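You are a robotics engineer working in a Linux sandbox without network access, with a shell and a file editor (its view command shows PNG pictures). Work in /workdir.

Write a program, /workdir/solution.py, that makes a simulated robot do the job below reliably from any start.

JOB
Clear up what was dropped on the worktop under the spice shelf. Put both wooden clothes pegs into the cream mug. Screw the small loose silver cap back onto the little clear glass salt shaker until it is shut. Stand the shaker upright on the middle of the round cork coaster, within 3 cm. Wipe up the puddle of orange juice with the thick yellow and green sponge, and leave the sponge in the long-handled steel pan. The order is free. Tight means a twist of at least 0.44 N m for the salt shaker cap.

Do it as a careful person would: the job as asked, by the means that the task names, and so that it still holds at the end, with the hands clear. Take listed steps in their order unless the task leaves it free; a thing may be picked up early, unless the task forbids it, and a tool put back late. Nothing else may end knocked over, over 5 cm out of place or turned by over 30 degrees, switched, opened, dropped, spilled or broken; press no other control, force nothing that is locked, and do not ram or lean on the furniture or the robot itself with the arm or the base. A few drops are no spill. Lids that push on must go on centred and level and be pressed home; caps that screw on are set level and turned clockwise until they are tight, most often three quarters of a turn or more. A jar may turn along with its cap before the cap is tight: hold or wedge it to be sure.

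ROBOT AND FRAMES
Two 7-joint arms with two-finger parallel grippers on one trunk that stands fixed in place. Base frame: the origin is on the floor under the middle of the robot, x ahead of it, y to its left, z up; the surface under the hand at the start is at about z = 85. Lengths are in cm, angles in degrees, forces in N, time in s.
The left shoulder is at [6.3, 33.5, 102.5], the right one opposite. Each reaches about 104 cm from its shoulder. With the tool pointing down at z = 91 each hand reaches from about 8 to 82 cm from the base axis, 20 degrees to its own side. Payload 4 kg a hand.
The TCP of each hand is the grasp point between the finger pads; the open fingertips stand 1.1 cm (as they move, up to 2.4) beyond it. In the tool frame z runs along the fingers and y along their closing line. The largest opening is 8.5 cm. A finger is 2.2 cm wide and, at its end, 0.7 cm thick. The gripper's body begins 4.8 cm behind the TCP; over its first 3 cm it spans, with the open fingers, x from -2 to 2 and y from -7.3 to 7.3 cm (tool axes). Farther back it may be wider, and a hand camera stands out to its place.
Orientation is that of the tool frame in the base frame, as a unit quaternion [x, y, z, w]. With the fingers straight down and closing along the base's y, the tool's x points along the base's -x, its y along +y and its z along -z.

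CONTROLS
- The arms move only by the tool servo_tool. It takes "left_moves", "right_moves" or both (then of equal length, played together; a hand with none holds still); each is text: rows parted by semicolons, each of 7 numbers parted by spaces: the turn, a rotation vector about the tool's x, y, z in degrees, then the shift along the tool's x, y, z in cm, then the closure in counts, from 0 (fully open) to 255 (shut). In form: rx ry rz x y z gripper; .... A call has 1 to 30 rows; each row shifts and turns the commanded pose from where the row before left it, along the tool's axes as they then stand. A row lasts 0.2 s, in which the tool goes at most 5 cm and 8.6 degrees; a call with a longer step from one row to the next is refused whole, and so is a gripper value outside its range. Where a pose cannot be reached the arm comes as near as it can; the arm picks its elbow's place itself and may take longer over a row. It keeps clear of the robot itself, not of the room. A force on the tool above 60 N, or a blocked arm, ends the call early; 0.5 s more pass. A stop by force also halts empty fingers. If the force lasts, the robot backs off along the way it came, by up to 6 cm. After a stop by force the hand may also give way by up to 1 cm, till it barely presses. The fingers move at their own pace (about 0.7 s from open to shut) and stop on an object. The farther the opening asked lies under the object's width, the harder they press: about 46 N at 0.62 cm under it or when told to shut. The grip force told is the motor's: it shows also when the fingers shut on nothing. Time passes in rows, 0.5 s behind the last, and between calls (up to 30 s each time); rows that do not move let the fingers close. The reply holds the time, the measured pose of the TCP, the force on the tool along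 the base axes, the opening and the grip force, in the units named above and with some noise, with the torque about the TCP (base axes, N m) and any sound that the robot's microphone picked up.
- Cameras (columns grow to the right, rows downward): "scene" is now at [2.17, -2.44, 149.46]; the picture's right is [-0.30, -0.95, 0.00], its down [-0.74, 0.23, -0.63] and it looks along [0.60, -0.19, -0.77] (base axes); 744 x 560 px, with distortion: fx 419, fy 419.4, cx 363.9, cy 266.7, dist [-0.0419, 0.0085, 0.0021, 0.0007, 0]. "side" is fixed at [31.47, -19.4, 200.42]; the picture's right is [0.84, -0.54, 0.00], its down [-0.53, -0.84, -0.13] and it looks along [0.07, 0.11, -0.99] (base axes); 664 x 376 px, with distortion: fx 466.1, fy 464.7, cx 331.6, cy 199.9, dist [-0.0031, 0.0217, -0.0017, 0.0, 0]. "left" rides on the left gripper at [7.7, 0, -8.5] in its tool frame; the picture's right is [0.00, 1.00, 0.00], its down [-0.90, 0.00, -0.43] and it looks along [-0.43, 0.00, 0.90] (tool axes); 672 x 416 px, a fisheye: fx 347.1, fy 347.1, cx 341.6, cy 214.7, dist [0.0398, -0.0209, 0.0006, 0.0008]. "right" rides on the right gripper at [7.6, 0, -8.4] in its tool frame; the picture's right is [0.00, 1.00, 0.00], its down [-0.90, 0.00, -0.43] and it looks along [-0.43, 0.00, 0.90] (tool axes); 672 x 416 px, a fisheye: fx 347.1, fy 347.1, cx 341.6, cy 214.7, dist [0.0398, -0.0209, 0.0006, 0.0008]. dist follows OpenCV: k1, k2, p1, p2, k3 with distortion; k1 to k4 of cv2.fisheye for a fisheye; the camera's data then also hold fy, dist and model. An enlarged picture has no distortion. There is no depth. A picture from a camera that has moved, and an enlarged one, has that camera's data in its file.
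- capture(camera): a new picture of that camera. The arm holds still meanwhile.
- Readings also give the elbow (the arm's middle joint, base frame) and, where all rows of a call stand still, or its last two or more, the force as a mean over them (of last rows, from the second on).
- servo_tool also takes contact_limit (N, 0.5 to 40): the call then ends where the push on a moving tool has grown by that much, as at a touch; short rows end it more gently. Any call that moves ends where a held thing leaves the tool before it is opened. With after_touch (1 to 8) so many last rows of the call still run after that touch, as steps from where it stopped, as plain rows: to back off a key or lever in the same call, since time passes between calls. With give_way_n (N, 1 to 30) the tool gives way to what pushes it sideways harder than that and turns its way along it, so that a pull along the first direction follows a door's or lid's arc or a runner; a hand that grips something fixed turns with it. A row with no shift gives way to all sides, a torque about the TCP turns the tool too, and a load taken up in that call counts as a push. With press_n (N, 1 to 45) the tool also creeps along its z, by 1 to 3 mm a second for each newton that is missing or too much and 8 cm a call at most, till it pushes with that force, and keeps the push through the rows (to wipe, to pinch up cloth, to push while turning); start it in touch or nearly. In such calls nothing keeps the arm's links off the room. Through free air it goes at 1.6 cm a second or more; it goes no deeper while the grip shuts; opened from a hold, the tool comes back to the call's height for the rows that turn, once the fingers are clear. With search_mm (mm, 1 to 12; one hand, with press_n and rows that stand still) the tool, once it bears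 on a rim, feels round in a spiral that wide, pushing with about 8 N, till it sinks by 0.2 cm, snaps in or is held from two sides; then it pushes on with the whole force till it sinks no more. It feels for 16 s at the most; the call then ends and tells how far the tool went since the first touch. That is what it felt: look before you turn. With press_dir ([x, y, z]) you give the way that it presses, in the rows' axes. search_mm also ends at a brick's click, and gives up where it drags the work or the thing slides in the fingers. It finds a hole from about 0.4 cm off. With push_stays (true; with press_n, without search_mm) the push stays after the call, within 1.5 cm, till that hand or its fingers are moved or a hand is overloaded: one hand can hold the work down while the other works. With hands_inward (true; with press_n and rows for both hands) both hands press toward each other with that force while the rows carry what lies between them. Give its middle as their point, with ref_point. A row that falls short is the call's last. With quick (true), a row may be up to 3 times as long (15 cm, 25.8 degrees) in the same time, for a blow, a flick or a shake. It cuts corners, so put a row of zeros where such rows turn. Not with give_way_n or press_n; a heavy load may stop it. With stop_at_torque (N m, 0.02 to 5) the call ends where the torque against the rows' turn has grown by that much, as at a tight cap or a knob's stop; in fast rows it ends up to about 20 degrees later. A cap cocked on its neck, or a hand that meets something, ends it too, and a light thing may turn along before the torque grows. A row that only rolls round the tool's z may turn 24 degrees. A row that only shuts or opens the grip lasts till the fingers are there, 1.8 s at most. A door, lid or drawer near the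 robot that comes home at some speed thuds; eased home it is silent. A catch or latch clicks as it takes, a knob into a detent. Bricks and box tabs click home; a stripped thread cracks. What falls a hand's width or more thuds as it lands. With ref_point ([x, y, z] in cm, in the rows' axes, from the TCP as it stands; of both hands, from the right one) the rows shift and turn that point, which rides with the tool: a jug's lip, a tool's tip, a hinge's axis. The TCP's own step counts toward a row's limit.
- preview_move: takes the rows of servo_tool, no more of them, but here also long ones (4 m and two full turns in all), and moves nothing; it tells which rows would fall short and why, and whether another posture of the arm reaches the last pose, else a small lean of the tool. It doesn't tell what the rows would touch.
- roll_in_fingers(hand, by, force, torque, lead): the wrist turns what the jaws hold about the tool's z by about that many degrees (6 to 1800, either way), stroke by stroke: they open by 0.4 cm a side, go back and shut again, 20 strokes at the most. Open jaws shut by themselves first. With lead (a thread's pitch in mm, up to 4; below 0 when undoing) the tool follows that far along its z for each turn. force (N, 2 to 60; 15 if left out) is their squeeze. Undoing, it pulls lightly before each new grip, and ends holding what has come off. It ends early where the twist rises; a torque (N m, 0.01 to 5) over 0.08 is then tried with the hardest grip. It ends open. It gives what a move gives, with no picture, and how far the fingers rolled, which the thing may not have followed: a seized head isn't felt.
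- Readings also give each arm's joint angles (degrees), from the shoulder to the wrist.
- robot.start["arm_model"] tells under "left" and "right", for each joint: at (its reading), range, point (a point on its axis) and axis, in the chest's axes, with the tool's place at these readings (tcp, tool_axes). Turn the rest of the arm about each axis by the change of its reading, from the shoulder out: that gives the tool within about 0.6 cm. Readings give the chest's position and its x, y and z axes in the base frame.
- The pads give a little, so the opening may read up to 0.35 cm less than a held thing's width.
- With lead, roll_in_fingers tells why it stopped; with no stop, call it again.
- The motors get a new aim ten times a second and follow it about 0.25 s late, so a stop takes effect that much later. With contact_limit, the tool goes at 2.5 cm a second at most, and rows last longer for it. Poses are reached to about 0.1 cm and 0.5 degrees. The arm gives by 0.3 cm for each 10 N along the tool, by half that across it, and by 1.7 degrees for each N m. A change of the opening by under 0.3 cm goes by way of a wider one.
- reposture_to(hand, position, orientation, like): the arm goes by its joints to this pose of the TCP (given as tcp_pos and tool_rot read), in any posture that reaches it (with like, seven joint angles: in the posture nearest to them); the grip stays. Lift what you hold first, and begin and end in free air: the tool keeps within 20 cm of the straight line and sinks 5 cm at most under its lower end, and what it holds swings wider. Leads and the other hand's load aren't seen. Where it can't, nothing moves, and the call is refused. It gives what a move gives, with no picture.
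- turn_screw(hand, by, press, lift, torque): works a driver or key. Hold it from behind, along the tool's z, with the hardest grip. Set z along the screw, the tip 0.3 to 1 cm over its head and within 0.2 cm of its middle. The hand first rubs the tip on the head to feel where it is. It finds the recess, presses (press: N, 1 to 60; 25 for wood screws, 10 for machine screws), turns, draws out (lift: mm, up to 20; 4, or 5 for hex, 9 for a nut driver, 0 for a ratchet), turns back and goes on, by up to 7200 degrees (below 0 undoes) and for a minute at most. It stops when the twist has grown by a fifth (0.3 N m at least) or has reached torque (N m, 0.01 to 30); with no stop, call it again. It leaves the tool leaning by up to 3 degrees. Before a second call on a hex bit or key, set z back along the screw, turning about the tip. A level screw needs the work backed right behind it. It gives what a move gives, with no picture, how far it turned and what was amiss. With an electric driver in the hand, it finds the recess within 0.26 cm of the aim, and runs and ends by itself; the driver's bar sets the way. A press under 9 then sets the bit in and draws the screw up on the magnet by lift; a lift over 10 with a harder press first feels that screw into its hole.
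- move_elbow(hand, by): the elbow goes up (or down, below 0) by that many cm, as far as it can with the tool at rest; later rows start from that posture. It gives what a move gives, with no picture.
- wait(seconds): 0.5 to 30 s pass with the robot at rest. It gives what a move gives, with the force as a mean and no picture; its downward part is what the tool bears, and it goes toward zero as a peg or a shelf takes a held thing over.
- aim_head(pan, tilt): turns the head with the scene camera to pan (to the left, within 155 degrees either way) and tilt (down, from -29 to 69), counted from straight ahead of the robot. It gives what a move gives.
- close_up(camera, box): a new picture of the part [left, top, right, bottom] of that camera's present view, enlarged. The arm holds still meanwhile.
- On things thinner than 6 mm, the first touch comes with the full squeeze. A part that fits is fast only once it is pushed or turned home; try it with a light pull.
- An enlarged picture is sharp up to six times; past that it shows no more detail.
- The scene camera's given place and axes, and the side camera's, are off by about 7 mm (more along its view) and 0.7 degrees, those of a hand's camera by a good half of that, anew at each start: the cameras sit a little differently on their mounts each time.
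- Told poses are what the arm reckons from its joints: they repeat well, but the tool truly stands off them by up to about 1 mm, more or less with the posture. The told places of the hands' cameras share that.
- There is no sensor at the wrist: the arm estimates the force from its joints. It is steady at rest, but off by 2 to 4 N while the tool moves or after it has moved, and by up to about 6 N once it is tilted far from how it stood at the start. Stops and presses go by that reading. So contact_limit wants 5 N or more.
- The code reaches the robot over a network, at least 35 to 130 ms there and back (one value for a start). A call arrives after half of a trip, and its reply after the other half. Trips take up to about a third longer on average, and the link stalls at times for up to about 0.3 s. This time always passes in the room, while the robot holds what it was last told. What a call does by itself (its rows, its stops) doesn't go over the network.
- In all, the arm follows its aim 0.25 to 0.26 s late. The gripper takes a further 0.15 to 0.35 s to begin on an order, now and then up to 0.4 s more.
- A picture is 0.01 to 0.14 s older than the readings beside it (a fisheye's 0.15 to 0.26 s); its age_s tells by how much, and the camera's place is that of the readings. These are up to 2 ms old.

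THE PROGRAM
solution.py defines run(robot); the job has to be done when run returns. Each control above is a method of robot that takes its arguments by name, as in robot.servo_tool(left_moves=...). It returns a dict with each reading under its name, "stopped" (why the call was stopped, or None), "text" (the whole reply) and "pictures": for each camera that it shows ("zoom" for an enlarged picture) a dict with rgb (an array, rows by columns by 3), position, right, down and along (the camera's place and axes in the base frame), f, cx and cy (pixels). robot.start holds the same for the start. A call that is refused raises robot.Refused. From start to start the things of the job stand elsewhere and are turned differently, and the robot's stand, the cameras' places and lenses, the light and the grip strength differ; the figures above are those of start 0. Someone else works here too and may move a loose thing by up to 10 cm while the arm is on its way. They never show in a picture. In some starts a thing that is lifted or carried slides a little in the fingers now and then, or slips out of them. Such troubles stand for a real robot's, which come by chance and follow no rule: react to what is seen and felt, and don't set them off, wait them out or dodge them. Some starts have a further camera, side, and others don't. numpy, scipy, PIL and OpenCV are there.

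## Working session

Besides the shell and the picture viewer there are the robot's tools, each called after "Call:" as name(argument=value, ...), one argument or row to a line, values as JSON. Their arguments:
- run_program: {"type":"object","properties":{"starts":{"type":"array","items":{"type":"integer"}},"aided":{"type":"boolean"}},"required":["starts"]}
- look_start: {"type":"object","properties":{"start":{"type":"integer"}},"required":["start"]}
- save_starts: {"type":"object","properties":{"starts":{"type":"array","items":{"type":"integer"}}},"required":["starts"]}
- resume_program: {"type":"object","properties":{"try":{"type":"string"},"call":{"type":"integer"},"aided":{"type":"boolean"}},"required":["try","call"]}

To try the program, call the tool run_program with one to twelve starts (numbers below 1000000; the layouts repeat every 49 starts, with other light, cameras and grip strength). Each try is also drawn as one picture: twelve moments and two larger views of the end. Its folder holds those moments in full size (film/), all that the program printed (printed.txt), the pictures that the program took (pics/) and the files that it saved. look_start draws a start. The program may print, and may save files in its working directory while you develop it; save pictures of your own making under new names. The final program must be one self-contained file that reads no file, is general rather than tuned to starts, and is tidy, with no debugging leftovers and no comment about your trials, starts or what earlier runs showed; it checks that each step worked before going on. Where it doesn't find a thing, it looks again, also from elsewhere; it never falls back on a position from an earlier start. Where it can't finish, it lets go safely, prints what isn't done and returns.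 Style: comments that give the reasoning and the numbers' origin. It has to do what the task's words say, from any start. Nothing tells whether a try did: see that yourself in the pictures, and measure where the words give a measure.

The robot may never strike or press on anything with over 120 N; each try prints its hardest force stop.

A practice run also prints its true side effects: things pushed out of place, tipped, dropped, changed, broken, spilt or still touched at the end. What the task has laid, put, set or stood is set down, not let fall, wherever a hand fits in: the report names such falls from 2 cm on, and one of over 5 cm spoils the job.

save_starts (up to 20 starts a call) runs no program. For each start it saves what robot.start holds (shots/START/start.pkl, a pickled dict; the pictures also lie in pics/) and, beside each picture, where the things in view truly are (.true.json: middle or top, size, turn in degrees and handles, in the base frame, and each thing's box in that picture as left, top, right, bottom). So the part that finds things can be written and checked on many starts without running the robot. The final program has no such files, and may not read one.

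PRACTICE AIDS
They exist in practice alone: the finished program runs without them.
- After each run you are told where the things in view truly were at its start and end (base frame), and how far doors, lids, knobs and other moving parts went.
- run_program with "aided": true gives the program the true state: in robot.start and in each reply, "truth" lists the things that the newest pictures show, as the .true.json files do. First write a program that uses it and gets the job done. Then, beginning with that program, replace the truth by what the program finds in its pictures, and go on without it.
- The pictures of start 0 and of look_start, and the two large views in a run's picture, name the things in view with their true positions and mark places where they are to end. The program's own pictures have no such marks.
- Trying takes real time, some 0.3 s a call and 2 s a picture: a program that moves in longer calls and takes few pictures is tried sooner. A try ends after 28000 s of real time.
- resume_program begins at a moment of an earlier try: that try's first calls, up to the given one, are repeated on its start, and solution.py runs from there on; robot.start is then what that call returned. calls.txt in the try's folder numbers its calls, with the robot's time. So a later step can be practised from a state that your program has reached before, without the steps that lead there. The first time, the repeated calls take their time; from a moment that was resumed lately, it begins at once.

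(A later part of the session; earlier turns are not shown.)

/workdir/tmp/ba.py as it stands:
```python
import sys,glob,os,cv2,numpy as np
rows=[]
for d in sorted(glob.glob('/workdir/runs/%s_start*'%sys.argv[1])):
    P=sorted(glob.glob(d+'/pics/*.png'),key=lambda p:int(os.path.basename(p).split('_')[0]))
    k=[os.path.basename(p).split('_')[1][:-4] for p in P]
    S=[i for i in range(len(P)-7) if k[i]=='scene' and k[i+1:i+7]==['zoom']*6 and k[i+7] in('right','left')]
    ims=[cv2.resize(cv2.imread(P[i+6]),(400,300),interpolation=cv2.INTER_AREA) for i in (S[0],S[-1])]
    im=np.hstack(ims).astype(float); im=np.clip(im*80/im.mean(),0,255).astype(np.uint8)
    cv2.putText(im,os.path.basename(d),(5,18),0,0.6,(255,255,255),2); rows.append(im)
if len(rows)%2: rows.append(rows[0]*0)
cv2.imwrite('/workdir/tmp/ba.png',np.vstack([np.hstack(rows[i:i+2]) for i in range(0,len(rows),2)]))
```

Call:
run_program(
  starts=[167,161,147,150,153,156,159,169,173,129,133,141],
)

```text
start 167: the program ran to its end; ended at 638 s after 345 calls; force stops 0; side effects: none; picture: runs/055_start167/film.png
truly, at the start (base frame, cm): clothes peg middle [60.9, 12.6, 85.5], turned 1.0 degrees; mug middle [48.8, 28.4, 89.7], turned -126.0 degrees; clothes peg middle [40.5, 1.1, 85.5], turned 40.0 degrees; salt shaker middle [51.2, 9.7, 88.9], turned 95.0 degrees; coaster top [30.7, -40.8, 85.6], turned 49.0 degrees; sponge middle [33.1, -10.2, 86.6]; milk pan middle [61.8, -30.3, 89.9], turned -101.0 degrees; salt shaker cap middle [34.4, 15.0, 85.7], turned -90.0 degrees; clothes peg leg middle [40.7, 2.1, 85.5], turned to -0.0 degrees (shut 0.0, open 11.0); scouring pad middle [32.4, 28.0, 85.5], turned -2.0 degrees; coaster middle [30.7, -40.8, 85.3], turned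 49.0 degrees; spice bottle middle [69.7, 8.0, 139.0], turned -74.0 degrees; spice jar middle [68.7, -11.0, 137.2], turned -90.0 degrees; clothes peg leg middle [61.6, 13.2, 85.5], turned to -0.0 degrees (shut 0.0, open 11.0); spice jar middle [69.7, -20.0, 137.2], turned -50.0 degrees; spice bottle middle [70.9, 15.5, 139.0], turned -83.0 degrees
truly, at the end (base frame, cm): clothes peg middle [50.1, 29.3, 92.3], turned 78.0 degrees; mug middle [48.8, 28.5, 89.7], turned -126.0 degrees; clothes peg middle [50.0, 29.9, 87.9], turned 67.0 degrees; salt shaker middle [30.6, -41.0, 89.5], turned 79.0 degrees; coaster top [30.7, -40.8, 85.6], turned 49.0 degrees; sponge middle [63.4, -23.0, 87.1]; milk pan middle [61.8, -30.3, 89.9], turned -101.0 degrees; salt shaker cap middle [30.6, -41.0, 93.1], turned 15.0 degrees; clothes peg leg middle [49.6, 29.8, 91.7], turned to -0.0 degrees (shut 0.0, open 11.0); clothes peg leg middle [49.6, 30.7, 88.3], turned to -0.0 degrees (shut 0.0, open 11.0); coaster middle [30.7, -40.8, 85.3], turned 49.0 degrees; scouring pad middle [32.4, 28.0, 85.5], turned -2.0 degrees; tap spout middle [70.0, 66.3, 112.2], turned to 0.0 degrees (shut 0.0, open 60.0); spice bottle middle [69.7, 38.0, 139.0], turned -110.0 degrees; spice jar middle [69.7, -20.0, 137.2], turned -50.0 degrees; lid middle [72.9, -9.0, 105.1], turned -90.0 degrees
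truly, parts that move: clothes peg leg turns from 0 (shut) to 11 (open) degrees: -0 at the start, -0 to -0 on the way, -0 at the end; clothes peg leg turns from 0 (shut) to 11 (open) degrees: -0 at the start, -0 to -0 on the way, -0 at the end; tap spout turns from 0 (shut) to 60 (open) degrees: 0 at the start, 0 to 0 on the way, 0 at the end; clothes peg leg turns from 0 (shut) to 11 (open) degrees: -0 at the start, -0 to -0 on the way, -0 at the end; sink unit cupboard drawer slides from 0 (shut) to 475 (open) mm: 0 at the start, 0 to 0 on the way, 0 at the end; clothes peg leg turns from 0 (shut) to 11 (open) degrees: -0 at the start, -0 to -0 on the way, -0 at the end; clothes peg leg turns from 0 (shut) to 11 (open) degrees: -0 at the start, -0 to -0 on the way, -0 at the end; clothes peg leg turns from 0 (shut) to 11 (open) degrees: -0 at the start, -0 to -0 on the way, -0 at the end
67 s: put the peg 1 into the mug.
130 s: put the peg 2 into the mug.
Trouble: the peg 2 is not in the left hand.
214 s: put the peg 1 into the mug.
Trouble: the peg 1 is not in the left hand.
291 s: wipe up the juice and leave the sponge in the pan.
369 s: screw the cap onto the shaker.
515 s: stand the shaker on the coaster.
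551 s: put the peg 1 into the mug.
All done.

start 161: the program ran to its end; ended at 569 s after 278 calls; force stops 0; side effects: none; picture: runs/055_start161/film.png
truly, at the start (base frame, cm): clothes peg middle [46.1, -4.2, 85.5], turned -43.0 degrees; mug middle [58.1, 19.4, 89.7], turned -61.0 degrees; clothes peg middle [38.0, -3.8, 85.5], turned -98.0 degrees; salt shaker middle [28.6, -0.5, 88.9], turned -7.0 degrees; coaster top [38.5, -46.6, 85.6], turned 23.0 degrees; sponge middle [31.8, -16.7, 86.6]; milk pan middle [56.6, -29.5, 89.9], turned 96.0 degrees; salt shaker cap middle [34.2, 5.0, 85.7], turned -90.0 degrees; scouring pad middle [32.2, 18.0, 85.5], turned -2.0 degrees; clothes peg leg middle [38.5, -4.6, 85.5], turned to -0.0 degrees (shut 0.0, open 11.0); clothes peg leg middle [47.0, -4.2, 85.5], turned to -0.0 degrees (shut 0.0, open 11.0); spice jar middle [68.7, -21.0, 137.2], turned -90.0 degrees; lid middle [72.7, -19.0, 105.1], turned -90.0 degrees; spice jar middle [69.7, -30.0, 137.2], turned -50.0 degrees; jar lid middle [68.7, -21.0, 141.4], turned -90.0 degrees; jar lid middle [69.7, -30.0, 141.4], turned -50.0 degrees
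truly, at the end (base frame, cm): clothes peg middle [58.5, 21.6, 89.2], turned 29.0 degrees; mug middle [58.1, 19.4, 89.7], turned -61.0 degrees; clothes peg middle [57.4, 20.3, 88.3], turned 1.0 degrees; salt shaker middle [38.4, -46.5, 89.5], turned 68.0 degrees; coaster top [38.5, -46.6, 85.6], turned 23.0 degrees; sponge middle [57.2, -36.9, 87.1]; milk pan middle [56.6, -29.5, 89.9], turned 96.0 degrees; salt shaker cap middle [38.4, -46.5, 93.1], turned -99.0 degrees; coaster middle [38.5, -46.6, 85.3], turned 23.0 degrees; scouring pad middle [32.2, 18.0, 85.5], turned -2.0 degrees; lid middle [72.7, -19.0, 105.1], turned -90.0 degrees; spice jar middle [69.7, -30.0, 137.2], turned -50.0 degrees; long life milk carton middle [72.7, -19.0, 95.1], turned -90.0 degrees; clothes peg leg middle [57.6, 20.5, 89.3], turned to -0.0 degrees (shut 0.0, open 11.0); spice jar middle [68.7, -21.0, 137.2], turned -90.0 degrees; sink unit cupboard drawer middle [47.4, -24.2, 72.8], slid to 0.0 (shut 0.0, open 47.5)
truly, parts that move: clothes peg leg turns from 0 (shut) to 11 (open) degrees: -0 at the start, -0 to -0 on the way, -0 at the end; clothes peg leg turns from 0 (shut) to 11 (open) degrees: -0 at the start, -0 to -0 on the way, -0 at the end; tap spout turns from 0 (shut) to 60 (open) degrees: 0 at the start, 0 to 0 on the way, 0 at the end; tap lever turns from 0 (shut) to 40 (open) degrees: 0 at the start, 0 to 0 on the way, 0 at the end; sink unit cupboard drawer slides from 0 (shut) to 475 (open) mm: 0 at the start, 0 to 0 on the way, 0 at the end; clothes peg leg turns from 0 (shut) to 11 (open) degrees: -0 at the start, -0 to -0 on the way, -0 at the end; clothes peg leg turns from 0 (shut) to 11 (open) degrees: -0 at the start, -0 to -0 on the way, -0 at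 the end; clothes peg leg turns from 0 (shut) to 11 (open) degrees: -0 at the start, -0 to -0 on the way, -0 at the end
82 s: put the peg 1 into the mug.
149 s: put the peg 2 into the mug.
211 s: wipe up the juice and leave the sponge in the pan.
292 s: screw the cap onto the shaker.
461 s: stand the shaker on the coaster.
527 s: put the peg 1 into the mug.
Trouble: the peg 1 is not where it was.
All done.

start 147: the program ran to its end; ended at 886 s after 498 calls; force stops 0; side effects: none; picture: runs/055_start147/film.png
truly, at the start (base frame, cm): clothes peg middle [26.7, 8.4, 85.5], turned 103.0 degrees; mug middle [62.2, 18.9, 89.7], turned 23.0 degrees; clothes peg middle [51.1, 7.4, 85.5], turned 57.0 degrees; salt shaker middle [32.4, -10.4, 88.9], turned 42.0 degrees; coaster top [37.1, -45.6, 85.6], turned -62.0 degrees; sponge middle [34.9, -21.1, 86.6]; milk pan middle [60.8, -30.9, 89.9], turned -73.0 degrees; salt shaker cap middle [39.0, 6.3, 85.7], turned -90.0 degrees; clothes peg leg middle [25.9, 9.0, 85.5], turned to -0.0 degrees (shut 0.0, open 11.0); scouring pad middle [37.0, 19.3, 85.5], turned -2.0 degrees; clothes peg leg middle [50.9, 8.3, 85.5], turned to -0.0 degrees (shut 0.0, open 11.0); spice jar middle [68.7, -16.0, 137.2], turned -90.0 degrees; spice jar middle [69.7, -25.0, 137.2], turned -50.0 degrees; jar lid middle [68.7, -16.0, 141.4], turned -90.0 degrees; spice bottle middle [69.7, 3.0, 139.0], turned -74.0 degrees; lid middle [77.5, 15.0, 111.7], turned -90.0 degrees
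truly, at the end (base frame, cm): clothes peg middle [61.0, 18.8, 88.6], turned -174.0 degrees; mug middle [62.2, 18.9, 89.7], turned 23.0 degrees; clothes peg middle [61.6, 16.9, 89.2], turned 121.0 degrees; salt shaker middle [36.9, -45.6, 89.5], turned -89.0 degrees; coaster top [37.1, -45.6, 85.6], turned -62.0 degrees; sponge middle [58.6, -23.6, 87.1]; milk pan middle [60.8, -30.9, 89.9], turned -73.0 degrees; salt shaker cap middle [36.9, -45.6, 93.1], turned -164.0 degrees; coaster middle [37.1, -45.6, 85.3], turned -62.0 degrees; tap spout middle [70.0, 61.3, 112.2], turned to 0.0 degrees (shut 0.0, open 60.0); scouring pad middle [37.0, 19.3, 85.5], turned -2.0 degrees; clothes peg leg middle [60.6, 18.2, 88.1], turned to -0.0 degrees (shut 0.0, open 11.0); spice jar middle [69.7, -25.0, 137.2], turned -50.0 degrees; spice bottle middle [69.7, 33.0, 139.0], turned -110.0 degrees; clothes peg leg middle [61.0, 16.8, 88.6], turned to -0.0 degrees (shut 0.0, open 11.0); jar lid middle [69.7, -25.0, 141.4], turned -50.0 degrees
truly, parts that move: clothes peg leg turns from 0 (shut) to 11 (open) degrees: -0 at the start, -0 to -0 on the way, -0 at the end; clothes peg leg turns from 0 (shut) to 11 (open) degrees: -0 at the start, -0 to -0 on the way, -0 at the end; tap spout turns from 0 (shut) to 60 (open) degrees: 0 at the start, 0 to 0 on the way, 0 at the end; tap lever turns from 0 (shut) to 40 (open) degrees: 0 at the start, 0 to 0 on the way, 0 at the end; sink unit cupboard drawer slides from 0 (shut) to 475 (open) mm: 0 at the start, 0 to 0 on the way, 0 at the end; clothes peg leg turns from 0 (shut) to 11 (open) degrees: -0 at the start, -0 to 11 on the way, -0 at the end; clothes peg leg turns from 0 (shut) to 11 (open) degrees: 11 at the start, 11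 to 11 on the way, 11 at the end; clothes peg leg turns from 0 (shut) to 11 (open) degrees: 11 at the start, 11 to 11 on the way, 11 at the end
85 s: put the peg 1 into the mug.
149 s: put the peg 2 into the mug.
214 s: wipe up the juice and leave the sponge in the pan.
297 s: screw the cap onto the shaker.
452 s: stand the shaker on the coaster.
Trouble: the shaker is not in the left hand.
691 s: stand the shaker on the coaster.
Trouble: the shaker is not in the right hand.
823 s: stand the shaker on the coaster.
All done.

start 150: the program ran to its end; ended at 549 s after 250 calls; force stops 0; side effects: none; picture: runs/055_start150/film.png
truly, at the start (base frame, cm): clothes peg middle [36.4, 2.3, 85.5], turned -46.0 degrees; mug middle [56.6, 22.4, 89.7], turned 66.0 degrees; clothes peg middle [48.7, -22.6, 85.5], turned 115.0 degrees; salt shaker middle [24.8, 3.3, 88.9], turned -154.0 degrees; coaster top [36.1, -30.0, 85.6], turned 106.0 degrees; sponge middle [35.1, -9.7, 86.6]; milk pan middle [68.9, -29.4, 89.9], turned 4.0 degrees; salt shaker cap middle [31.3, 10.0, 85.7], turned -90.0 degrees; clothes peg leg middle [37.4, 2.3, 85.5], turned to -0.0 degrees (shut 0.0, open 11.0); scouring pad middle [29.3, 23.0, 85.5], turned -2.0 degrees; coaster middle [36.1, -30.0, 85.3], turned 106.0 degrees; clothes peg leg middle [47.8, -22.2, 85.5], turned to -0.0 degrees (shut 0.0, open 11.0); lid middle [69.8, -14.0, 105.1], turned -90.0 degrees; lid middle [77.5, 15.0, 111.7], turned -90.0 degrees; spice jar middle [68.7, -16.0, 137.2], turned -90.0 degrees; spice jar middle [69.7, -25.0, 137.2], turned -50.0 degrees
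truly, at the end (base frame, cm): clothes peg middle [57.4, 20.9, 89.2], turned 12.0 degrees; mug middle [56.6, 22.4, 89.7], turned 66.0 degrees; clothes peg middle [56.0, 21.4, 89.2], turned 52.0 degrees; salt shaker middle [36.2, -29.7, 89.5], turned -155.0 degrees; coaster top [36.1, -30.0, 85.6], turned 106.0 degrees; sponge middle [61.1, -29.9, 87.1]; milk pan middle [68.9, -29.4, 89.9], turned 4.0 degrees; salt shaker cap middle [36.2, -29.7, 93.1], turned -100.0 degrees; coaster middle [36.1, -30.0, 85.3], turned 106.0 degrees; tap spout middle [70.0, 61.3, 112.2], turned to 0.0 degrees (shut 0.0, open 60.0); clothes peg leg middle [56.1, 22.3, 89.5], turned to -0.0 degrees (shut 0.0, open 11.0); clothes peg leg middle [57.5, 21.6, 89.8], turned to -0.0 degrees (shut 0.0, open 11.0); scouring pad middle [29.3, 23.0, 85.5], turned -2.0 degrees; lid middle [69.8, -14.0, 105.1], turned -90.0 degrees; spice jar middle [69.7, -25.0, 137.2], turned -50.0 degrees; tea tin middle [71.7, -39.0, 139.6], turned -82.0 degrees
truly, parts that move: clothes peg leg turns from 0 (shut) to 11 (open) degrees: -0 at the start, -0 to -0 on the way, -0 at the end; clothes peg leg turns from 0 (shut) to 11 (open) degrees: -0 at the start, -0 to -0 on the way, -0 at the end; tap spout turns from 0 (shut) to 60 (open) degrees: 0 at the start, 0 to 0 on the way, 0 at the end; clothes peg leg turns from 0 (shut) to 11 (open) degrees: -0 at the start, -0 to -0 on the way, -0 at the end; sink unit cupboard drawer slides from 0 (shut) to 475 (open) mm: 0 at the start, 0 to 0 on the way, 0 at the end; tap lever turns from 0 (shut) to 40 (open) degrees: 0 at the start, 0 to 0 on the way, 0 at the end; clothes peg leg turns from 0 (shut) to 11 (open) degrees: -0 at the start, -0 to -0 on the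 way, -0 at the end; clothes peg leg turns from 0 (shut) to 11 (open) degrees: -0 at the start, -0 to -0 on the way, -0 at the end
81 s: put the peg 1 into the mug.
150 s: put the peg 2 into the mug.
218 s: wipe up the juice and leave the sponge in the pan.
305 s: screw the cap onto the shaker.
478 s: stand the shaker on the coaster.
All done.

start 153: the program ran to its end; ended at 528 s after 263 calls; force stops 0; side effects: none; picture: runs/055_start153/film.png
truly, at the start (base frame, cm): clothes peg middle [52.5, 12.6, 85.5], turned -176.0 degrees; mug middle [66.9, 16.7, 89.7], turned 162.0 degrees; clothes peg middle [44.8, -21.9, 85.5], turned -3.0 degrees; salt shaker middle [34.8, -5.1, 88.9], turned -132.0 degrees; coaster top [38.6, -43.0, 85.6], turned -17.0 degrees; sponge middle [47.8, -16.2, 86.6]; milk pan middle [65.1, -28.0, 89.9], turned -98.0 degrees; salt shaker cap middle [41.1, 10.0, 85.7], turned -90.0 degrees; clothes peg leg middle [45.5, -21.3, 85.5], turned to -0.0 degrees (shut 0.0, open 11.0); scouring pad middle [39.1, 23.0, 85.5], turned -2.0 degrees; clothes peg leg middle [51.8, 11.9, 85.5], turned to -0.0 degrees (shut 0.0, open 11.0); coaster middle [38.6, -43.0, 85.3], turned -17.0 degrees; spice jar middle [74.7, -25.0, 137.2], turned -50.0 degrees; spice jar middle [73.7, -16.0, 137.2], turned -90.0 degrees; sink unit cupboard drawer middle [52.4, -19.2, 72.8], slid to 0.0 (shut 0.0, open 47.5)
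truly, at the end (base frame, cm): clothes peg middle [70.0, 16.9, 89.2], turned 45.0 degrees; mug middle [66.9, 16.7, 89.7], turned 162.0 degrees; clothes peg middle [69.2, 16.0, 89.2], turned -177.0 degrees; salt shaker middle [38.6, -43.2, 89.5], turned -144.0 degrees; coaster top [38.6, -43.0, 85.6], turned -17.0 degrees; sponge middle [66.6, -20.4, 87.1]; milk pan middle [65.1, -28.0, 89.9], turned -98.0 degrees; salt shaker cap middle [38.6, -43.2, 93.1], turned -114.0 degrees; coaster middle [38.6, -43.0, 85.3], turned -17.0 degrees; scouring pad middle [39.1, 23.0, 85.5], turned -2.0 degrees; tap spout middle [75.0, 61.3, 112.2], turned to 0.0 degrees (shut 0.0, open 60.0); spice bottle middle [74.7, 33.0, 139.0], turned -110.0 degrees; spice jar middle [74.7, -25.0, 137.2], turned -50.0 degrees; clothes peg leg middle [69.8, 17.5, 89.8], turned to -0.0 degrees (shut 0.0, open 11.0); tea tin middle [76.7, -39.0, 139.6], turned -82.0 degrees; clothes peg leg middle [69.2, 15.6, 88.4], turned to -0.0 degrees (shut 0.0, open 11.0)
truly, parts that move: clothes peg leg turns from 0 (shut) to 11 (open) degrees: -0 at the start, -0 to -0 on the way, -0 at the end; clothes peg leg turns from 0 (shut) to 11 (open) degrees: -0 at the start, -0 to -0 on the way, -0 at the end; sink unit cupboard drawer slides from 0 (shut) to 475 (open) mm: 0 at the start, 0 to 0 on the way, 0 at the end; tap spout turns from 0 (shut) to 60 (open) degrees: 0 at the start, 0 to 0 on the way, 0 at the end; clothes peg leg turns from 0 (shut) to 11 (open) degrees: -0 at the start, -0 to 11 on the way, 11 at the end; clothes peg leg turns from 0 (shut) to 11 (open) degrees: -0 at the start, -0 to -0 on the way, -0 at the end; clothes peg leg turns from 0 (shut) to 11 (open) degrees: -0 at the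 start, -0 to -0 on the way, -0 at the end; tap lever turns from 0 (shut) to 40 (open) degrees: 0 at the start, 0 to 0 on the way, 0 at the end
73 s: put the peg 1 into the mug.
148 s: put the peg 2 into the mug.
199 s: wipe up the juice and leave the sponge in the pan.
280 s: screw the cap onto the shaker.
463 s: stand the shaker on the coaster.
All done.

start 156: the program ran to its end; ended at 613 s after 304 calls; force stops 0; side effects: none; picture: runs/055_start156/film.png
truly, at the start (base frame, cm): clothes peg middle [31.8, -0.5, 85.5], turned -80.0 degrees; mug middle [56.3, 24.5, 89.7], turned 7.0 degrees; clothes peg middle [34.3, -8.8, 85.5], turned -118.0 degrees; salt shaker middle [41.3, -6.0, 88.9], turned -23.0 degrees; coaster top [30.8, -44.2, 85.6], turned 70.0 degrees; sponge middle [37.6, -22.5, 86.6]; milk pan middle [63.0, -33.9, 89.9], turned -80.0 degrees; salt shaker cap middle [39.0, 1.6, 85.7], turned -90.0 degrees; scouring pad middle [37.0, 14.6, 85.5], turned -2.0 degrees; clothes peg leg middle [32.5, -1.1, 85.5], turned to -0.0 degrees (shut 0.0, open 11.0); clothes peg leg middle [34.5, -9.7, 85.5], turned to -0.0 degrees (shut 0.0, open 11.0); spice bottle middle [69.7, 13.0, 139.0], turned -92.0 degrees; spice bottle middle [70.9, 5.5, 139.0], turned -83.0 degrees; spice bottle middle [69.7, -2.0, 139.0], turned -74.0 degrees; spice bottle middle [70.9, 20.5, 139.0], turned -101.0 degrees; lid middle [69.7, 13.0, 143.4], turned -92.0 degrees
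truly, at the end (base frame, cm): clothes peg middle [56.1, 24.7, 89.1], turned 24.0 degrees; mug middle [56.7, 24.6, 89.7], turned 11.0 degrees; clothes peg middle [54.8, 24.4, 89.1], turned -160.0 degrees; salt shaker middle [30.8, -44.6, 89.5], turned -23.0 degrees; coaster top [30.8, -44.2, 85.6], turned 70.0 degrees; sponge middle [61.8, -26.6, 87.1]; milk pan middle [63.0, -33.9, 89.9], turned -80.0 degrees; salt shaker cap middle [30.8, -44.6, 93.1], turned 5.0 degrees; tap spout middle [70.0, 56.3, 112.2], turned to 0.0 degrees (shut 0.0, open 60.0); coaster middle [30.8, -44.2, 85.3], turned 70.0 degrees; clothes peg leg middle [56.2, 25.4, 89.7], turned to -0.0 degrees (shut 0.0, open 11.0); clothes peg leg middle [54.7, 23.7, 88.4], turned to -0.0 degrees (shut 0.0, open 11.0); spice jar middle [69.7, -30.0, 137.2], turned -50.0 degrees; scouring pad middle [37.0, 14.6, 85.5], turned -2.0 degrees; spice jar middle [68.7, -21.0, 137.2], turned -90.0 degrees; lid middle [77.5, -22.4, 105.1], turned -90.0 degrees
truly, parts that move: clothes peg leg turns from 0 (shut) to 11 (open) degrees: -0 at the start, -0 to -0 on the way, -0 at the end; clothes peg leg turns from 0 (shut) to 11 (open) degrees: -0 at the start, -0 to -0 on the way, -0 at the end; tap spout turns from 0 (shut) to 60 (open) degrees: 0 at the start, 0 to 0 on the way, 0 at the end; tap lever turns from 0 (shut) to 40 (open) degrees: 0 at the start, 0 to 0 on the way, 0 at the end; clothes peg leg turns from 0 (shut) to 11 (open) degrees: -0 at the start, -0 to 11 on the way, -0 at the end; sink unit cupboard drawer slides from 0 (shut) to 475 (open) mm: 0 at the start, 0 to 0 on the way, 0 at the end; clothes peg leg turns from 0 (shut) to 11 (open) degrees: -0 at the start, -0 to -0 on the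 way, -0 at the end; clothes peg leg turns from 0 (shut) to 11 (open) degrees: -0 at the start, -0 to -0 on the way, -0 at the end
78 s: put the peg 1 into the mug.
139 s: put the peg 2 into the mug.
Trouble: the peg 2 is not in the left hand.
245 s: put the peg 1 into the mug.
307 s: wipe up the juice and leave the sponge in the pan.
387 s: screw the cap onto the shaker.
546 s: stand the shaker on the coaster.
All done.

start 159: the program ran to its end; ended at 505 s after 261 calls; force stops 0; side effects: none; picture: runs/055_start159/film.png
truly, at the start (base frame, cm): clothes peg middle [58.7, 14.5, 85.5], turned 62.0 degrees; mug middle [47.3, 1.6, 89.7], turned -132.0 degrees; clothes peg middle [25.5, -27.7, 85.5], turned 131.0 degrees; salt shaker middle [26.1, -18.0, 88.9], turned -87.0 degrees; coaster top [51.3, -18.2, 85.6], turned -39.0 degrees; sponge middle [40.0, -36.7, 86.6]; milk pan middle [62.4, -44.1, 89.9], turned -45.0 degrees; salt shaker cap middle [32.4, 5.0, 85.7], turned -90.0 degrees; lid middle [70.9, -19.0, 105.1], turned -90.0 degrees; lid middle [77.5, 10.0, 111.7], turned -90.0 degrees; spice bottle middle [69.7, -2.0, 139.0], turned -74.0 degrees; clothes peg leg middle [58.5, 15.4, 85.5], turned to -0.0 degrees (shut 0.0, open 11.0); coaster middle [51.3, -18.2, 85.3], turned -39.0 degrees; spice bottle middle [70.9, 5.5, 139.0], turned -83.0 degrees; spice bottle middle [69.7, 13.0, 139.0], turned -92.0 degrees; spice bottle middle [70.9, -9.5, 139.0], turned -65.0 degrees
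truly, at the end (base frame, cm): clothes peg middle [48.6, 2.5, 88.0], turned 9.0 degrees; mug middle [47.3, 1.6, 89.7], turned -132.0 degrees; clothes peg middle [48.6, 4.0, 88.8], turned 153.0 degrees; salt shaker middle [51.4, -18.2, 89.5], turned -98.0 degrees; coaster top [51.3, -18.2, 85.6], turned -39.0 degrees; sponge middle [57.2, -38.8, 87.1]; milk pan middle [62.4, -44.1, 89.9], turned -45.0 degrees; salt shaker cap middle [51.4, -18.2, 93.1], turned -112.0 degrees; tap spout middle [70.0, 56.3, 112.2], turned to 0.0 degrees (shut 0.0, open 60.0); coaster middle [51.3, -18.2, 85.3], turned -39.0 degrees; lid middle [70.9, -19.0, 105.1], turned -90.0 degrees; spice jar middle [69.7, -30.0, 137.2], turned -50.0 degrees; scouring pad middle [30.4, 18.0, 85.5], turned -2.0 degrees; long life milk carton middle [70.9, -19.0, 95.1], turned -90.0 degrees; spice jar middle [68.7, -21.0, 137.2], turned -90.0 degrees; jar lid middle [69.7, -30.0, 141.4], turned -50.0 degrees
truly, parts that move: clothes peg leg turns from 0 (shut) to 11 (open) degrees: -0 at the start, -0 to -0 on the way, -0 at the end; tap spout turns from 0 (shut) to 60 (open) degrees: 0 at the start, 0 to 0 on the way, 0 at the end; clothes peg leg turns from 0 (shut) to 11 (open) degrees: -0 at the start, -0 to -0 on the way, -0 at the end; tap lever turns from 0 (shut) to 40 (open) degrees: 0 at the start, 0 to 0 on the way, 0 at the end; clothes peg leg turns from 0 (shut) to 11 (open) degrees: -0 at the start, -0 to -0 on the way, -0 at the end; sink unit cupboard drawer slides from 0 (shut) to 475 (open) mm: 0 at the start, 0 to 0 on the way, 0 at the end; clothes peg leg turns from 0 (shut) to 11 (open) degrees: -0 at the start, -0 to -0 on the way, -0 at the end; clothes peg leg turns from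 0 (shut) to 11 (open) degrees: -0 at the start, -0 to -0 on the way, -0 at the end
82 s: put the peg 1 into the mug.
133 s: put the peg 2 into the mug.
191 s: wipe up the juice and leave the sponge in the pan.
259 s: screw the cap onto the shaker.
434 s: stand the shaker on the coaster.
All done.

start 169: the program ran to its end; ended at 488 s after 265 calls; force stops 0; side effects: none; picture: runs/055_start169/film.png
truly, at the start (base frame, cm): clothes peg middle [56.1, -13.6, 85.5], turned 137.0 degrees; mug middle [44.0, -3.6, 89.7], turned -12.0 degrees; clothes peg middle [62.0, -22.7, 85.5], turned 2.0 degrees; salt shaker middle [31.7, -29.5, 88.9], turned 139.0 degrees; coaster top [36.2, -45.9, 85.6], turned 129.0 degrees; sponge middle [33.7, -16.3, 86.6]; milk pan middle [67.7, -35.2, 89.9], turned 10.0 degrees; spice bottle middle [69.7, -2.0, 139.0], turned -74.0 degrees; spice bottle middle [70.9, 5.5, 139.0], turned -83.0 degrees; spice bottle middle [69.7, 13.0, 139.0], turned -92.0 degrees; spice bottle middle [70.9, -9.5, 139.0], turned -65.0 degrees; lid middle [69.7, -2.0, 143.4], turned -74.0 degrees; spice bottle middle [70.9, 20.5, 139.0], turned -101.0 degrees; coaster middle [36.2, -45.9, 85.3], turned 129.0 degrees; salt shaker cap middle [32.5, 5.0, 85.7], turned -90.0 degrees; lid middle [71.0, -19.0, 105.1], turned -90.0 degrees
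truly, at the end (base frame, cm): clothes peg middle [43.5, -2.5, 88.6], turned 114.0 degrees; mug middle [44.0, -3.6, 89.7], turned -13.0 degrees; clothes peg middle [42.3, -3.3, 87.9], turned 51.0 degrees; salt shaker middle [36.3, -45.8, 89.5], turned 134.0 degrees; coaster top [36.2, -45.9, 85.6], turned 129.0 degrees; sponge middle [60.2, -36.4, 87.1]; milk pan middle [67.7, -35.2, 89.9], turned 10.0 degrees; salt shaker cap middle [36.3, -45.8, 93.1], turned 12.0 degrees; tap spout middle [70.0, 56.3, 112.2], turned to 0.0 degrees (shut 0.0, open 60.0); coaster middle [36.2, -45.9, 85.3], turned 129.0 degrees; lid middle [71.0, -19.0, 105.1], turned -90.0 degrees; spice jar middle [69.7, -30.0, 137.2], turned -50.0 degrees; scouring pad middle [30.5, 18.0, 85.5], turned -2.0 degrees; long life milk carton middle [71.0, -19.0, 95.1], turned -90.0 degrees; spice jar middle [68.7, -21.0, 137.2], turned -90.0 degrees; tap lever middle [77.8, 50.3, 92.2], turned to 0.0 degrees (shut 0.0, open 40.0)
truly, parts that move: tap spout turns from 0 (shut) to 60 (open) degrees: 0 at the start, 0 to 0 on the way, 0 at the end; tap lever turns from 0 (shut) to 40 (open) degrees: 0 at the start, 0 to 0 on the way, 0 at the end; clothes peg leg turns from 0 (shut) to 11 (open) degrees: -0 at the start, -0 to 11 on the way, 11 at the end; clothes peg leg turns from 0 (shut) to 11 (open) degrees: -0 at the start, -0 to -0 on the way, -0 at the end; sink unit cupboard drawer slides from 0 (shut) to 475 (open) mm: 0 at the start, 0 to 0 on the way, 0 at the end; clothes peg leg turns from 0 (shut) to 11 (open) degrees: 11 at the start, 11 to 11 on the way, 11 at the end; clothes peg leg turns from 0 (shut) to 11 (open) degrees: 11 at the start, 11 to 11 on the way, 11 at the end;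 clothes peg leg turns from 0 (shut) to 11 (open) degrees: 11 at the start, 11 to 11 on the way, 11 at the end
72 s: put the peg 1 into the mug.
125 s: put the peg 2 into the mug.
169 s: wipe up the juice and leave the sponge in the pan.
254 s: screw the cap onto the shaker.
415 s: stand the shaker on the coaster.
All done.

start 173: the program ran to its end; ended at 646 s after 329 calls; force stops 0; side effects: none; picture: runs/055_start173/film.png
truly, at the start (base frame, cm): clothes peg middle [47.7, 5.5, 85.5], turned -105.0 degrees; mug middle [53.8, 17.6, 89.7], turned -159.0 degrees; clothes peg middle [57.6, -18.6, 85.5], turned -91.0 degrees; salt shaker middle [57.6, -9.2, 88.9], turned -154.0 degrees; coaster top [40.8, -27.1, 85.6], turned -160.0 degrees; sponge middle [35.4, -12.1, 86.6]; milk pan middle [72.8, -43.3, 89.9], turned -129.0 degrees; salt shaker cap middle [39.0, 7.7, 85.7], turned -90.0 degrees; coaster middle [40.8, -27.1, 85.3], turned -160.0 degrees; clothes peg leg middle [48.1, 4.7, 85.5], turned to -0.0 degrees (shut 0.0, open 11.0); scouring pad middle [37.0, 20.7, 85.5], turned -2.0 degrees; clothes peg leg middle [58.2, -19.3, 85.5], turned to -0.0 degrees (shut 0.0, open 11.0); spice jar middle [69.7, -25.0, 137.2], turned -50.0 degrees; spice jar middle [68.7, -16.0, 137.2], turned -90.0 degrees; lid middle [77.5, -16.3, 105.1], turned -90.0 degrees; jar lid middle [69.7, -25.0, 141.4], turned -50.0 degrees
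truly, at the end (base frame, cm): clothes peg middle [55.7, 17.6, 89.0], turned 9.0 degrees; mug middle [54.1, 17.7, 89.7], turned -159.0 degrees; clothes peg middle [56.8, 18.5, 89.0], turned 5.0 degrees; salt shaker middle [40.9, -27.4, 89.5], turned -154.0 degrees; coaster top [40.8, -27.1, 85.6], turned -160.0 degrees; sponge middle [77.6, -37.9, 87.1]; milk pan middle [72.8, -43.3, 89.9], turned -129.0 degrees; salt shaker cap middle [40.9, -27.4, 93.1], turned -43.0 degrees; coaster middle [40.8, -27.1, 85.3], turned -160.0 degrees; tap spout middle [70.0, 61.3, 112.2], turned to 0.0 degrees (shut 0.0, open 60.0); scouring pad middle [37.0, 20.7, 85.5], turned -2.0 degrees; clothes peg leg middle [57.1, 19.1, 89.6], turned to -0.0 degrees (shut 0.0, open 11.0); clothes peg leg middle [56.0, 18.3, 89.6], turned to -0.0 degrees (shut 0.0, open 11.0); spice jar middle [69.7, -25.0, 137.2], turned -50.0 degrees; tea tin middle [71.7, -39.0, 139.6], turned -82.0 degrees; jar lid middle [69.7, -25.0, 141.4], turned -50.0 degrees
truly, parts that move: clothes peg leg turns from 0 (shut) to 11 (open) degrees: -0 at the start, -0 to -0 on the way, -0 at the end; clothes peg leg turns from 0 (shut) to 11 (open) degrees: -0 at the start, -0 to -0 on the way, -0 at the end; tap spout turns from 0 (shut) to 60 (open) degrees: 0 at the start, 0 to 0 on the way, 0 at the end; clothes peg leg turns from 0 (shut) to 11 (open) degrees: -0 at the start, -0 to -0 on the way, -0 at the end; tap lever turns from 0 (shut) to 40 (open) degrees: 0 at the start, 0 to 0 on the way, 0 at the end; sink unit cupboard drawer slides from 0 (shut) to 475 (open) mm: 0 at the start, 0 to 0 on the way, 0 at the end; clothes peg leg turns from 0 (shut) to 11 (open) degrees: -0 at the start, -0 to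 -0 on the way, -0 at the end; clothes peg leg turns from 0 (shut) to 11 (open) degrees: -0 at the start, -0 to -0 on the way, -0 at the end
82 s: put the peg 1 into the mug.
Trouble: the peg 1 is not in the right hand.
182 s: put the peg 2 into the mug.
234 s: wipe up the juice and leave the sponge in the pan.
324 s: screw the cap onto the shaker.
513 s: stand the shaker on the coaster.
547 s: put the peg 1 into the mug.
All done.

start 129: the program ran to its end; ended at 541 s after 294 calls; force stops 0; side effects: none; picture: runs/055_start129/film.png
truly, at the start (base frame, cm): clothes peg middle [37.0, -0.7, 85.5], turned 126.0 degrees; mug middle [63.1, 32.8, 89.7], turned -28.0 degrees; clothes peg middle [42.8, 22.8, 85.5], turned -96.0 degrees; salt shaker middle [50.6, 2.2, 88.9], turned -143.0 degrees; coaster top [30.0, -35.3, 85.6], turned 174.0 degrees; sponge middle [25.5, -5.0, 86.6]; milk pan middle [68.2, -26.7, 89.9], turned 3.0 degrees; clothes peg leg middle [43.3, 22.0, 85.5], turned to -0.0 degrees (shut 0.0, open 11.0); salt shaker cap middle [31.4, 15.0, 85.7], turned -90.0 degrees; scouring pad middle [29.4, 28.0, 85.5], turned -2.0 degrees; lid middle [69.9, -9.0, 105.1], turned -90.0 degrees; spice jar middle [69.7, -20.0, 137.2], turned -50.0 degrees; clothes peg leg middle [36.0, -0.5, 85.5], turned to -0.0 degrees (shut 0.0, open 11.0); spice jar middle [68.7, -11.0, 137.2], turned -90.0 degrees; lid middle [77.5, 20.0, 111.7], turned -90.0 degrees; coaster middle [30.0, -35.3, 85.3], turned 174.0 degrees
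truly, at the end (base frame, cm): clothes peg middle [61.4, 33.6, 89.2], turned -64.0 degrees; mug middle [63.1, 32.8, 89.7], turned -28.0 degrees; clothes peg middle [61.2, 33.5, 87.9], turned -67.0 degrees; salt shaker middle [30.0, -35.4, 89.5], turned -143.0 degrees; coaster top [30.0, -35.3, 85.6], turned 175.0 degrees; sponge middle [60.8, -26.8, 87.1]; milk pan middle [68.2, -26.7, 89.9], turned 3.0 degrees; salt shaker cap middle [30.0, -35.4, 93.1], turned 32.0 degrees; coaster middle [30.0, -35.3, 85.3], turned 175.0 degrees; clothes peg leg middle [61.1, 32.7, 89.6], turned to -0.0 degrees (shut 0.0, open 11.0); clothes peg leg middle [62.0, 33.2, 88.3], turned to -0.0 degrees (shut 0.0, open 11.0); scouring pad middle [29.4, 28.0, 85.5], turned -2.0 degrees; tap spout middle [70.0, 66.3, 112.2], turned to 0.0 degrees (shut 0.0, open 60.0); lid middle [69.9, -9.0, 105.1], turned -90.0 degrees; spice bottle middle [69.7, 38.0, 139.0], turned -110.0 degrees; spice jar middle [69.7, -20.0, 137.2], turned -50.0 degrees
truly, parts that move: clothes peg leg turns from 0 (shut) to 11 (open) degrees: -0 at the start, -0 to -0 on the way, -0 at the end; clothes peg leg turns from 0 (shut) to 11 (open) degrees: -0 at the start, -0 to -0 on the way, -0 at the end; tap spout turns from 0 (shut) to 60 (open) degrees: 0 at the start, 0 to 0 on the way, 0 at the end; clothes peg leg turns from 0 (shut) to 11 (open) degrees: -0 at the start, -0 to -0 on the way, -0 at the end; sink unit cupboard drawer slides from 0 (shut) to 475 (open) mm: 0 at the start, 0 to 0 on the way, 0 at the end; clothes peg leg turns from 0 (shut) to 11 (open) degrees: -0 at the start, -0 to -0 on the way, -0 at the end; clothes peg leg turns from 0 (shut) to 11 (open) degrees: -0 at the start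, -0 to -0 on the way, -0 at the end; tap lever turns from 0 (shut) to 40 (open) degrees: 0 at the start, 0 to 0 on the way, 0 at the end
101 s: put the peg 1 into the mug.
166 s: put the peg 2 into the mug.
230 s: wipe up the juice and leave the sponge in the pan.
313 s: screw the cap onto the shaker.
471 s: stand the shaker on the coaster.
All done.

start 133: the program ran to its end; ended at 545 s after 295 calls; force stops 0; side effects: none; picture: runs/055_start133/film.png
truly, at the start (base frame, cm): clothes peg middle [40.7, 0.1, 85.5], turned 176.0 degrees; mug middle [61.8, 15.3, 89.7], turned 174.0 degrees; clothes peg middle [54.1, 0.9, 85.5], turned 54.0 degrees; salt shaker middle [33.4, 1.3, 88.9], turned -76.0 degrees; coaster top [36.5, -42.9, 85.6], turned 112.0 degrees; sponge middle [36.9, -10.5, 86.6]; milk pan middle [55.2, -30.6, 89.9], turned 97.0 degrees; salt shaker cap middle [32.9, 10.0, 85.7], turned -90.0 degrees; scouring pad middle [30.9, 23.0, 85.5], turned -2.0 degrees; clothes peg leg middle [39.9, -0.5, 85.5], turned to -0.0 degrees (shut 0.0, open 11.0); coaster middle [36.5, -42.9, 85.3], turned 112.0 degrees; spice jar middle [69.7, -25.0, 137.2], turned -50.0 degrees; spice jar middle [68.7, -16.0, 137.2], turned -90.0 degrees; clothes peg leg middle [54.0, 1.8, 85.5], turned to -0.0 degrees (shut 0.0, open 11.0); lid middle [71.4, -14.0, 105.1], turned -90.0 degrees; jar lid middle [69.7, -25.0, 141.4], turned -50.0 degrees
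truly, at the end (base frame, cm): clothes peg middle [64.2, 14.9, 88.7], turned -165.0 degrees; mug middle [61.8, 15.3, 89.7], turned 174.0 degrees; clothes peg middle [63.1, 16.2, 88.5], turned -154.0 degrees; salt shaker middle [36.6, -42.9, 89.5], turned -73.0 degrees; coaster top [36.5, -42.9, 85.6], turned 112.0 degrees; sponge middle [55.6, -38.3, 87.1]; milk pan middle [55.2, -30.6, 89.9], turned 97.0 degrees; salt shaker cap middle [36.6, -42.9, 93.1], turned 124.0 degrees; coaster middle [36.5, -42.9, 85.3], turned 112.0 degrees; tap spout middle [70.0, 61.3, 112.2], turned to 0.0 degrees (shut 0.0, open 60.0); scouring pad middle [30.9, 23.0, 85.5], turned -2.0 degrees; lid middle [71.4, -14.0, 105.1], turned -90.0 degrees; spice jar middle [69.7, -25.0, 137.2], turned -50.0 degrees; spice bottle middle [69.7, 33.0, 139.0], turned -110.0 degrees; tea tin middle [71.7, -39.0, 139.6], turned -82.0 degrees; jar lid middle [69.7, -25.0, 141.4], turned -50.0 degrees
truly, parts that move: clothes peg leg turns from 0 (shut) to 11 (open) degrees: -0 at the start, -0 to -0 on the way, -0 at the end; clothes peg leg turns from 0 (shut) to 11 (open) degrees: -0 at the start, -0 to -0 on the way, -0 at the end; tap spout turns from 0 (shut) to 60 (open) degrees: 0 at the start, 0 to 0 on the way, 0 at the end; sink unit cupboard drawer slides from 0 (shut) to 475 (open) mm: 0 at the start, 0 to 0 on the way, 0 at the end; clothes peg leg turns from 0 (shut) to 11 (open) degrees: -0 at the start, -0 to -0 on the way, -0 at the end; tap lever turns from 0 (shut) to 40 (open) degrees: 0 at the start, 0 to 0 on the way, 0 at the end; clothes peg leg turns from 0 (shut) to 11 (open) degrees: 11 at the start, 11 to 11 on the way, 11 at the end; clothes peg leg turns from 0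 (shut) to 11 (open) degrees: 11 at the start, 11 to 11 on the way, 11 at the end
94 s: put the peg 1 into the mug.
156 s: put the peg 2 into the mug.
225 s: wipe up the juice and leave the sponge in the pan.
308 s: screw the cap onto the shaker.
471 s: stand the shaker on the coaster.
All done.

start 141: the program ran to its end; ended at 525 s after 253 calls; force stops 0; side effects: none; picture: runs/055_start141/film.png
truly, at the start (base frame, cm): clothes peg middle [38.5, -10.9, 85.5], turned -171.0 degrees; mug middle [68.8, 25.0, 89.7], turned 17.0 degrees; clothes peg middle [44.1, -2.3, 85.5], turned -53.0 degrees; salt shaker middle [51.8, 7.4, 88.9], turned -167.0 degrees; coaster top [29.7, -33.2, 85.6], turned -4.0 degrees; sponge middle [28.0, -20.0, 86.6]; milk pan middle [60.7, -42.4, 89.9], turned 50.0 degrees; salt shaker cap middle [34.4, 5.0, 85.7], turned -90.0 degrees; scouring pad middle [32.4, 18.0, 85.5], turned -2.0 degrees; clothes peg leg middle [45.1, -2.5, 85.5], turned to -0.0 degrees (shut 0.0, open 11.0); clothes peg leg middle [37.8, -11.6, 85.5], turned to -0.0 degrees (shut 0.0, open 11.0); spice jar middle [68.7, -21.0, 137.2], turned -90.0 degrees; coaster middle [29.7, -33.2, 85.3], turned -4.0 degrees; lid middle [77.5, 10.0, 111.7], turned -90.0 degrees; jar lid middle [68.7, -21.0, 141.4], turned -90.0 degrees; spice bottle middle [69.7, 13.0, 139.0], turned -92.0 degrees
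truly, at the end (base frame, cm): clothes peg middle [68.7, 24.2, 89.3], turned -32.0 degrees; mug middle [68.8, 25.0, 89.7], turned 17.0 degrees; clothes peg middle [66.5, 24.2, 88.2], turned -67.0 degrees; salt shaker middle [29.7, -33.5, 89.5], turned 173.0 degrees; coaster top [29.7, -33.2, 85.6], turned -4.0 degrees; sponge middle [55.3, -48.3, 87.1]; milk pan middle [60.7, -42.4, 89.9], turned 50.0 degrees; salt shaker cap middle [29.7, -33.5, 93.1], turned 26.0 degrees; coaster middle [29.7, -33.2, 85.3], turned -4.0 degrees; tap spout middle [70.0, 56.3, 112.2], turned to 0.0 degrees (shut 0.0, open 60.0); lid middle [72.9, -19.0, 105.1], turned -90.0 degrees; spice jar middle [69.7, -30.0, 137.2], turned -50.0 degrees; scouring pad middle [32.4, 18.0, 85.5], turned -2.0 degrees; clothes peg leg middle [67.3, 23.9, 88.7], turned to -0.0 degrees (shut 0.0, open 11.0); clothes peg leg middle [69.2, 24.6, 89.9], turned to -0.0 degrees (shut 0.0, open 11.0); spice jar middle [68.7, -21.0, 137.2], turned -90.0 degrees
truly, parts that move: clothes peg leg turns from 0 (shut) to 11 (open) degrees: -0 at the start, -0 to -0 on the way, -0 at the end; clothes peg leg turns from 0 (shut) to 11 (open) degrees: -0 at the start, -0 to -0 on the way, -0 at the end; tap spout turns from 0 (shut) to 60 (open) degrees: 0 at the start, 0 to 0 on the way, 0 at the end; clothes peg leg turns from 0 (shut) to 11 (open) degrees: -0 at the start, -0 to -0 on the way, -0 at the end; tap lever turns from 0 (shut) to 40 (open) degrees: 0 at the start, 0 to 0 on the way, 0 at the end; sink unit cupboard drawer slides from 0 (shut) to 475 (open) mm: 0 at the start, 0 to 0 on the way, 0 at the end; clothes peg leg turns from 0 (shut) to 11 (open) degrees: -0 at the start, -0 to -0 on the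 way, -0 at the end; clothes peg leg turns from 0 (shut) to 11 (open) degrees: -0 at the start, -0 to -0 on the way, -0 at the end
83 s: put the peg 1 into the mug.
146 s: put the peg 2 into the mug.
216 s: wipe up the juice and leave the sponge in the pan.
296 s: screw the cap onto the shaker.
449 s: stand the shaker on the coaster.
All done.
```

```bash
cd /workdir; export OMP_NUM_THREADS=1; python3 tmp/ba.py 055; cat tmp/un.py | head -30
```

```text
from lib import *
class Pics:
    """pictures of a run without log"""
    def __init__(s,run):
        s.dir='/workdir/runs/'+run
        s.files=sorted(glob.glob(s.dir+'/pics/*.png'),key=lambda p:int(os.path.basename(p).split('_')[0]))
        s.names=[os.path.basename(f)[:-4] for f in s.files]
    def pic(s,name):
        f=s.dir+'/pics/'+name
        j=json.load(open(f+'.json')); j['rgb']=cv2.imread(f+'.png')[...,::-1]; return j
if __name__=='__main__':
    P=Pics(sys.argv[1]); ims=[]
    for n in P.names:
        k=int(n.split('_')[0])
        if int(sys.argv[2])<=k<=int(sys.argv[3]):
            p=P.pic(n); v=View('x',p,np.zeros((1,4))); im=cv2.resize(p['rgb'],(400,270),interpolation=cv2.INTER_AREA).astype(float); im=np.clip(im*90/im.mean(),0,255).astype(np.uint8).copy()
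            r=v.rays(np.array(v.rgb.shape[1::-1])/2)[0]; c=v.position+r*(89-v.position[2])/r[2]
            if len(sys.argv)>4:
                u=v.project(np.r_[eval(sys.argv[4]),89])*[400,270]/v.rgb.shape[1::-1]
                if np.abs(u).max()<2000: cv2.circle(im,tuple(u.astype(int)),4,(255,0,255),1)
            cv2.putText(im,'%s %s'%(n,c[:2].round(1)),(3,14),0,0.5,(255,255,0),1); ims.append(im)
    save('/workdir/tmp/un.png',tile(ims,4))
```

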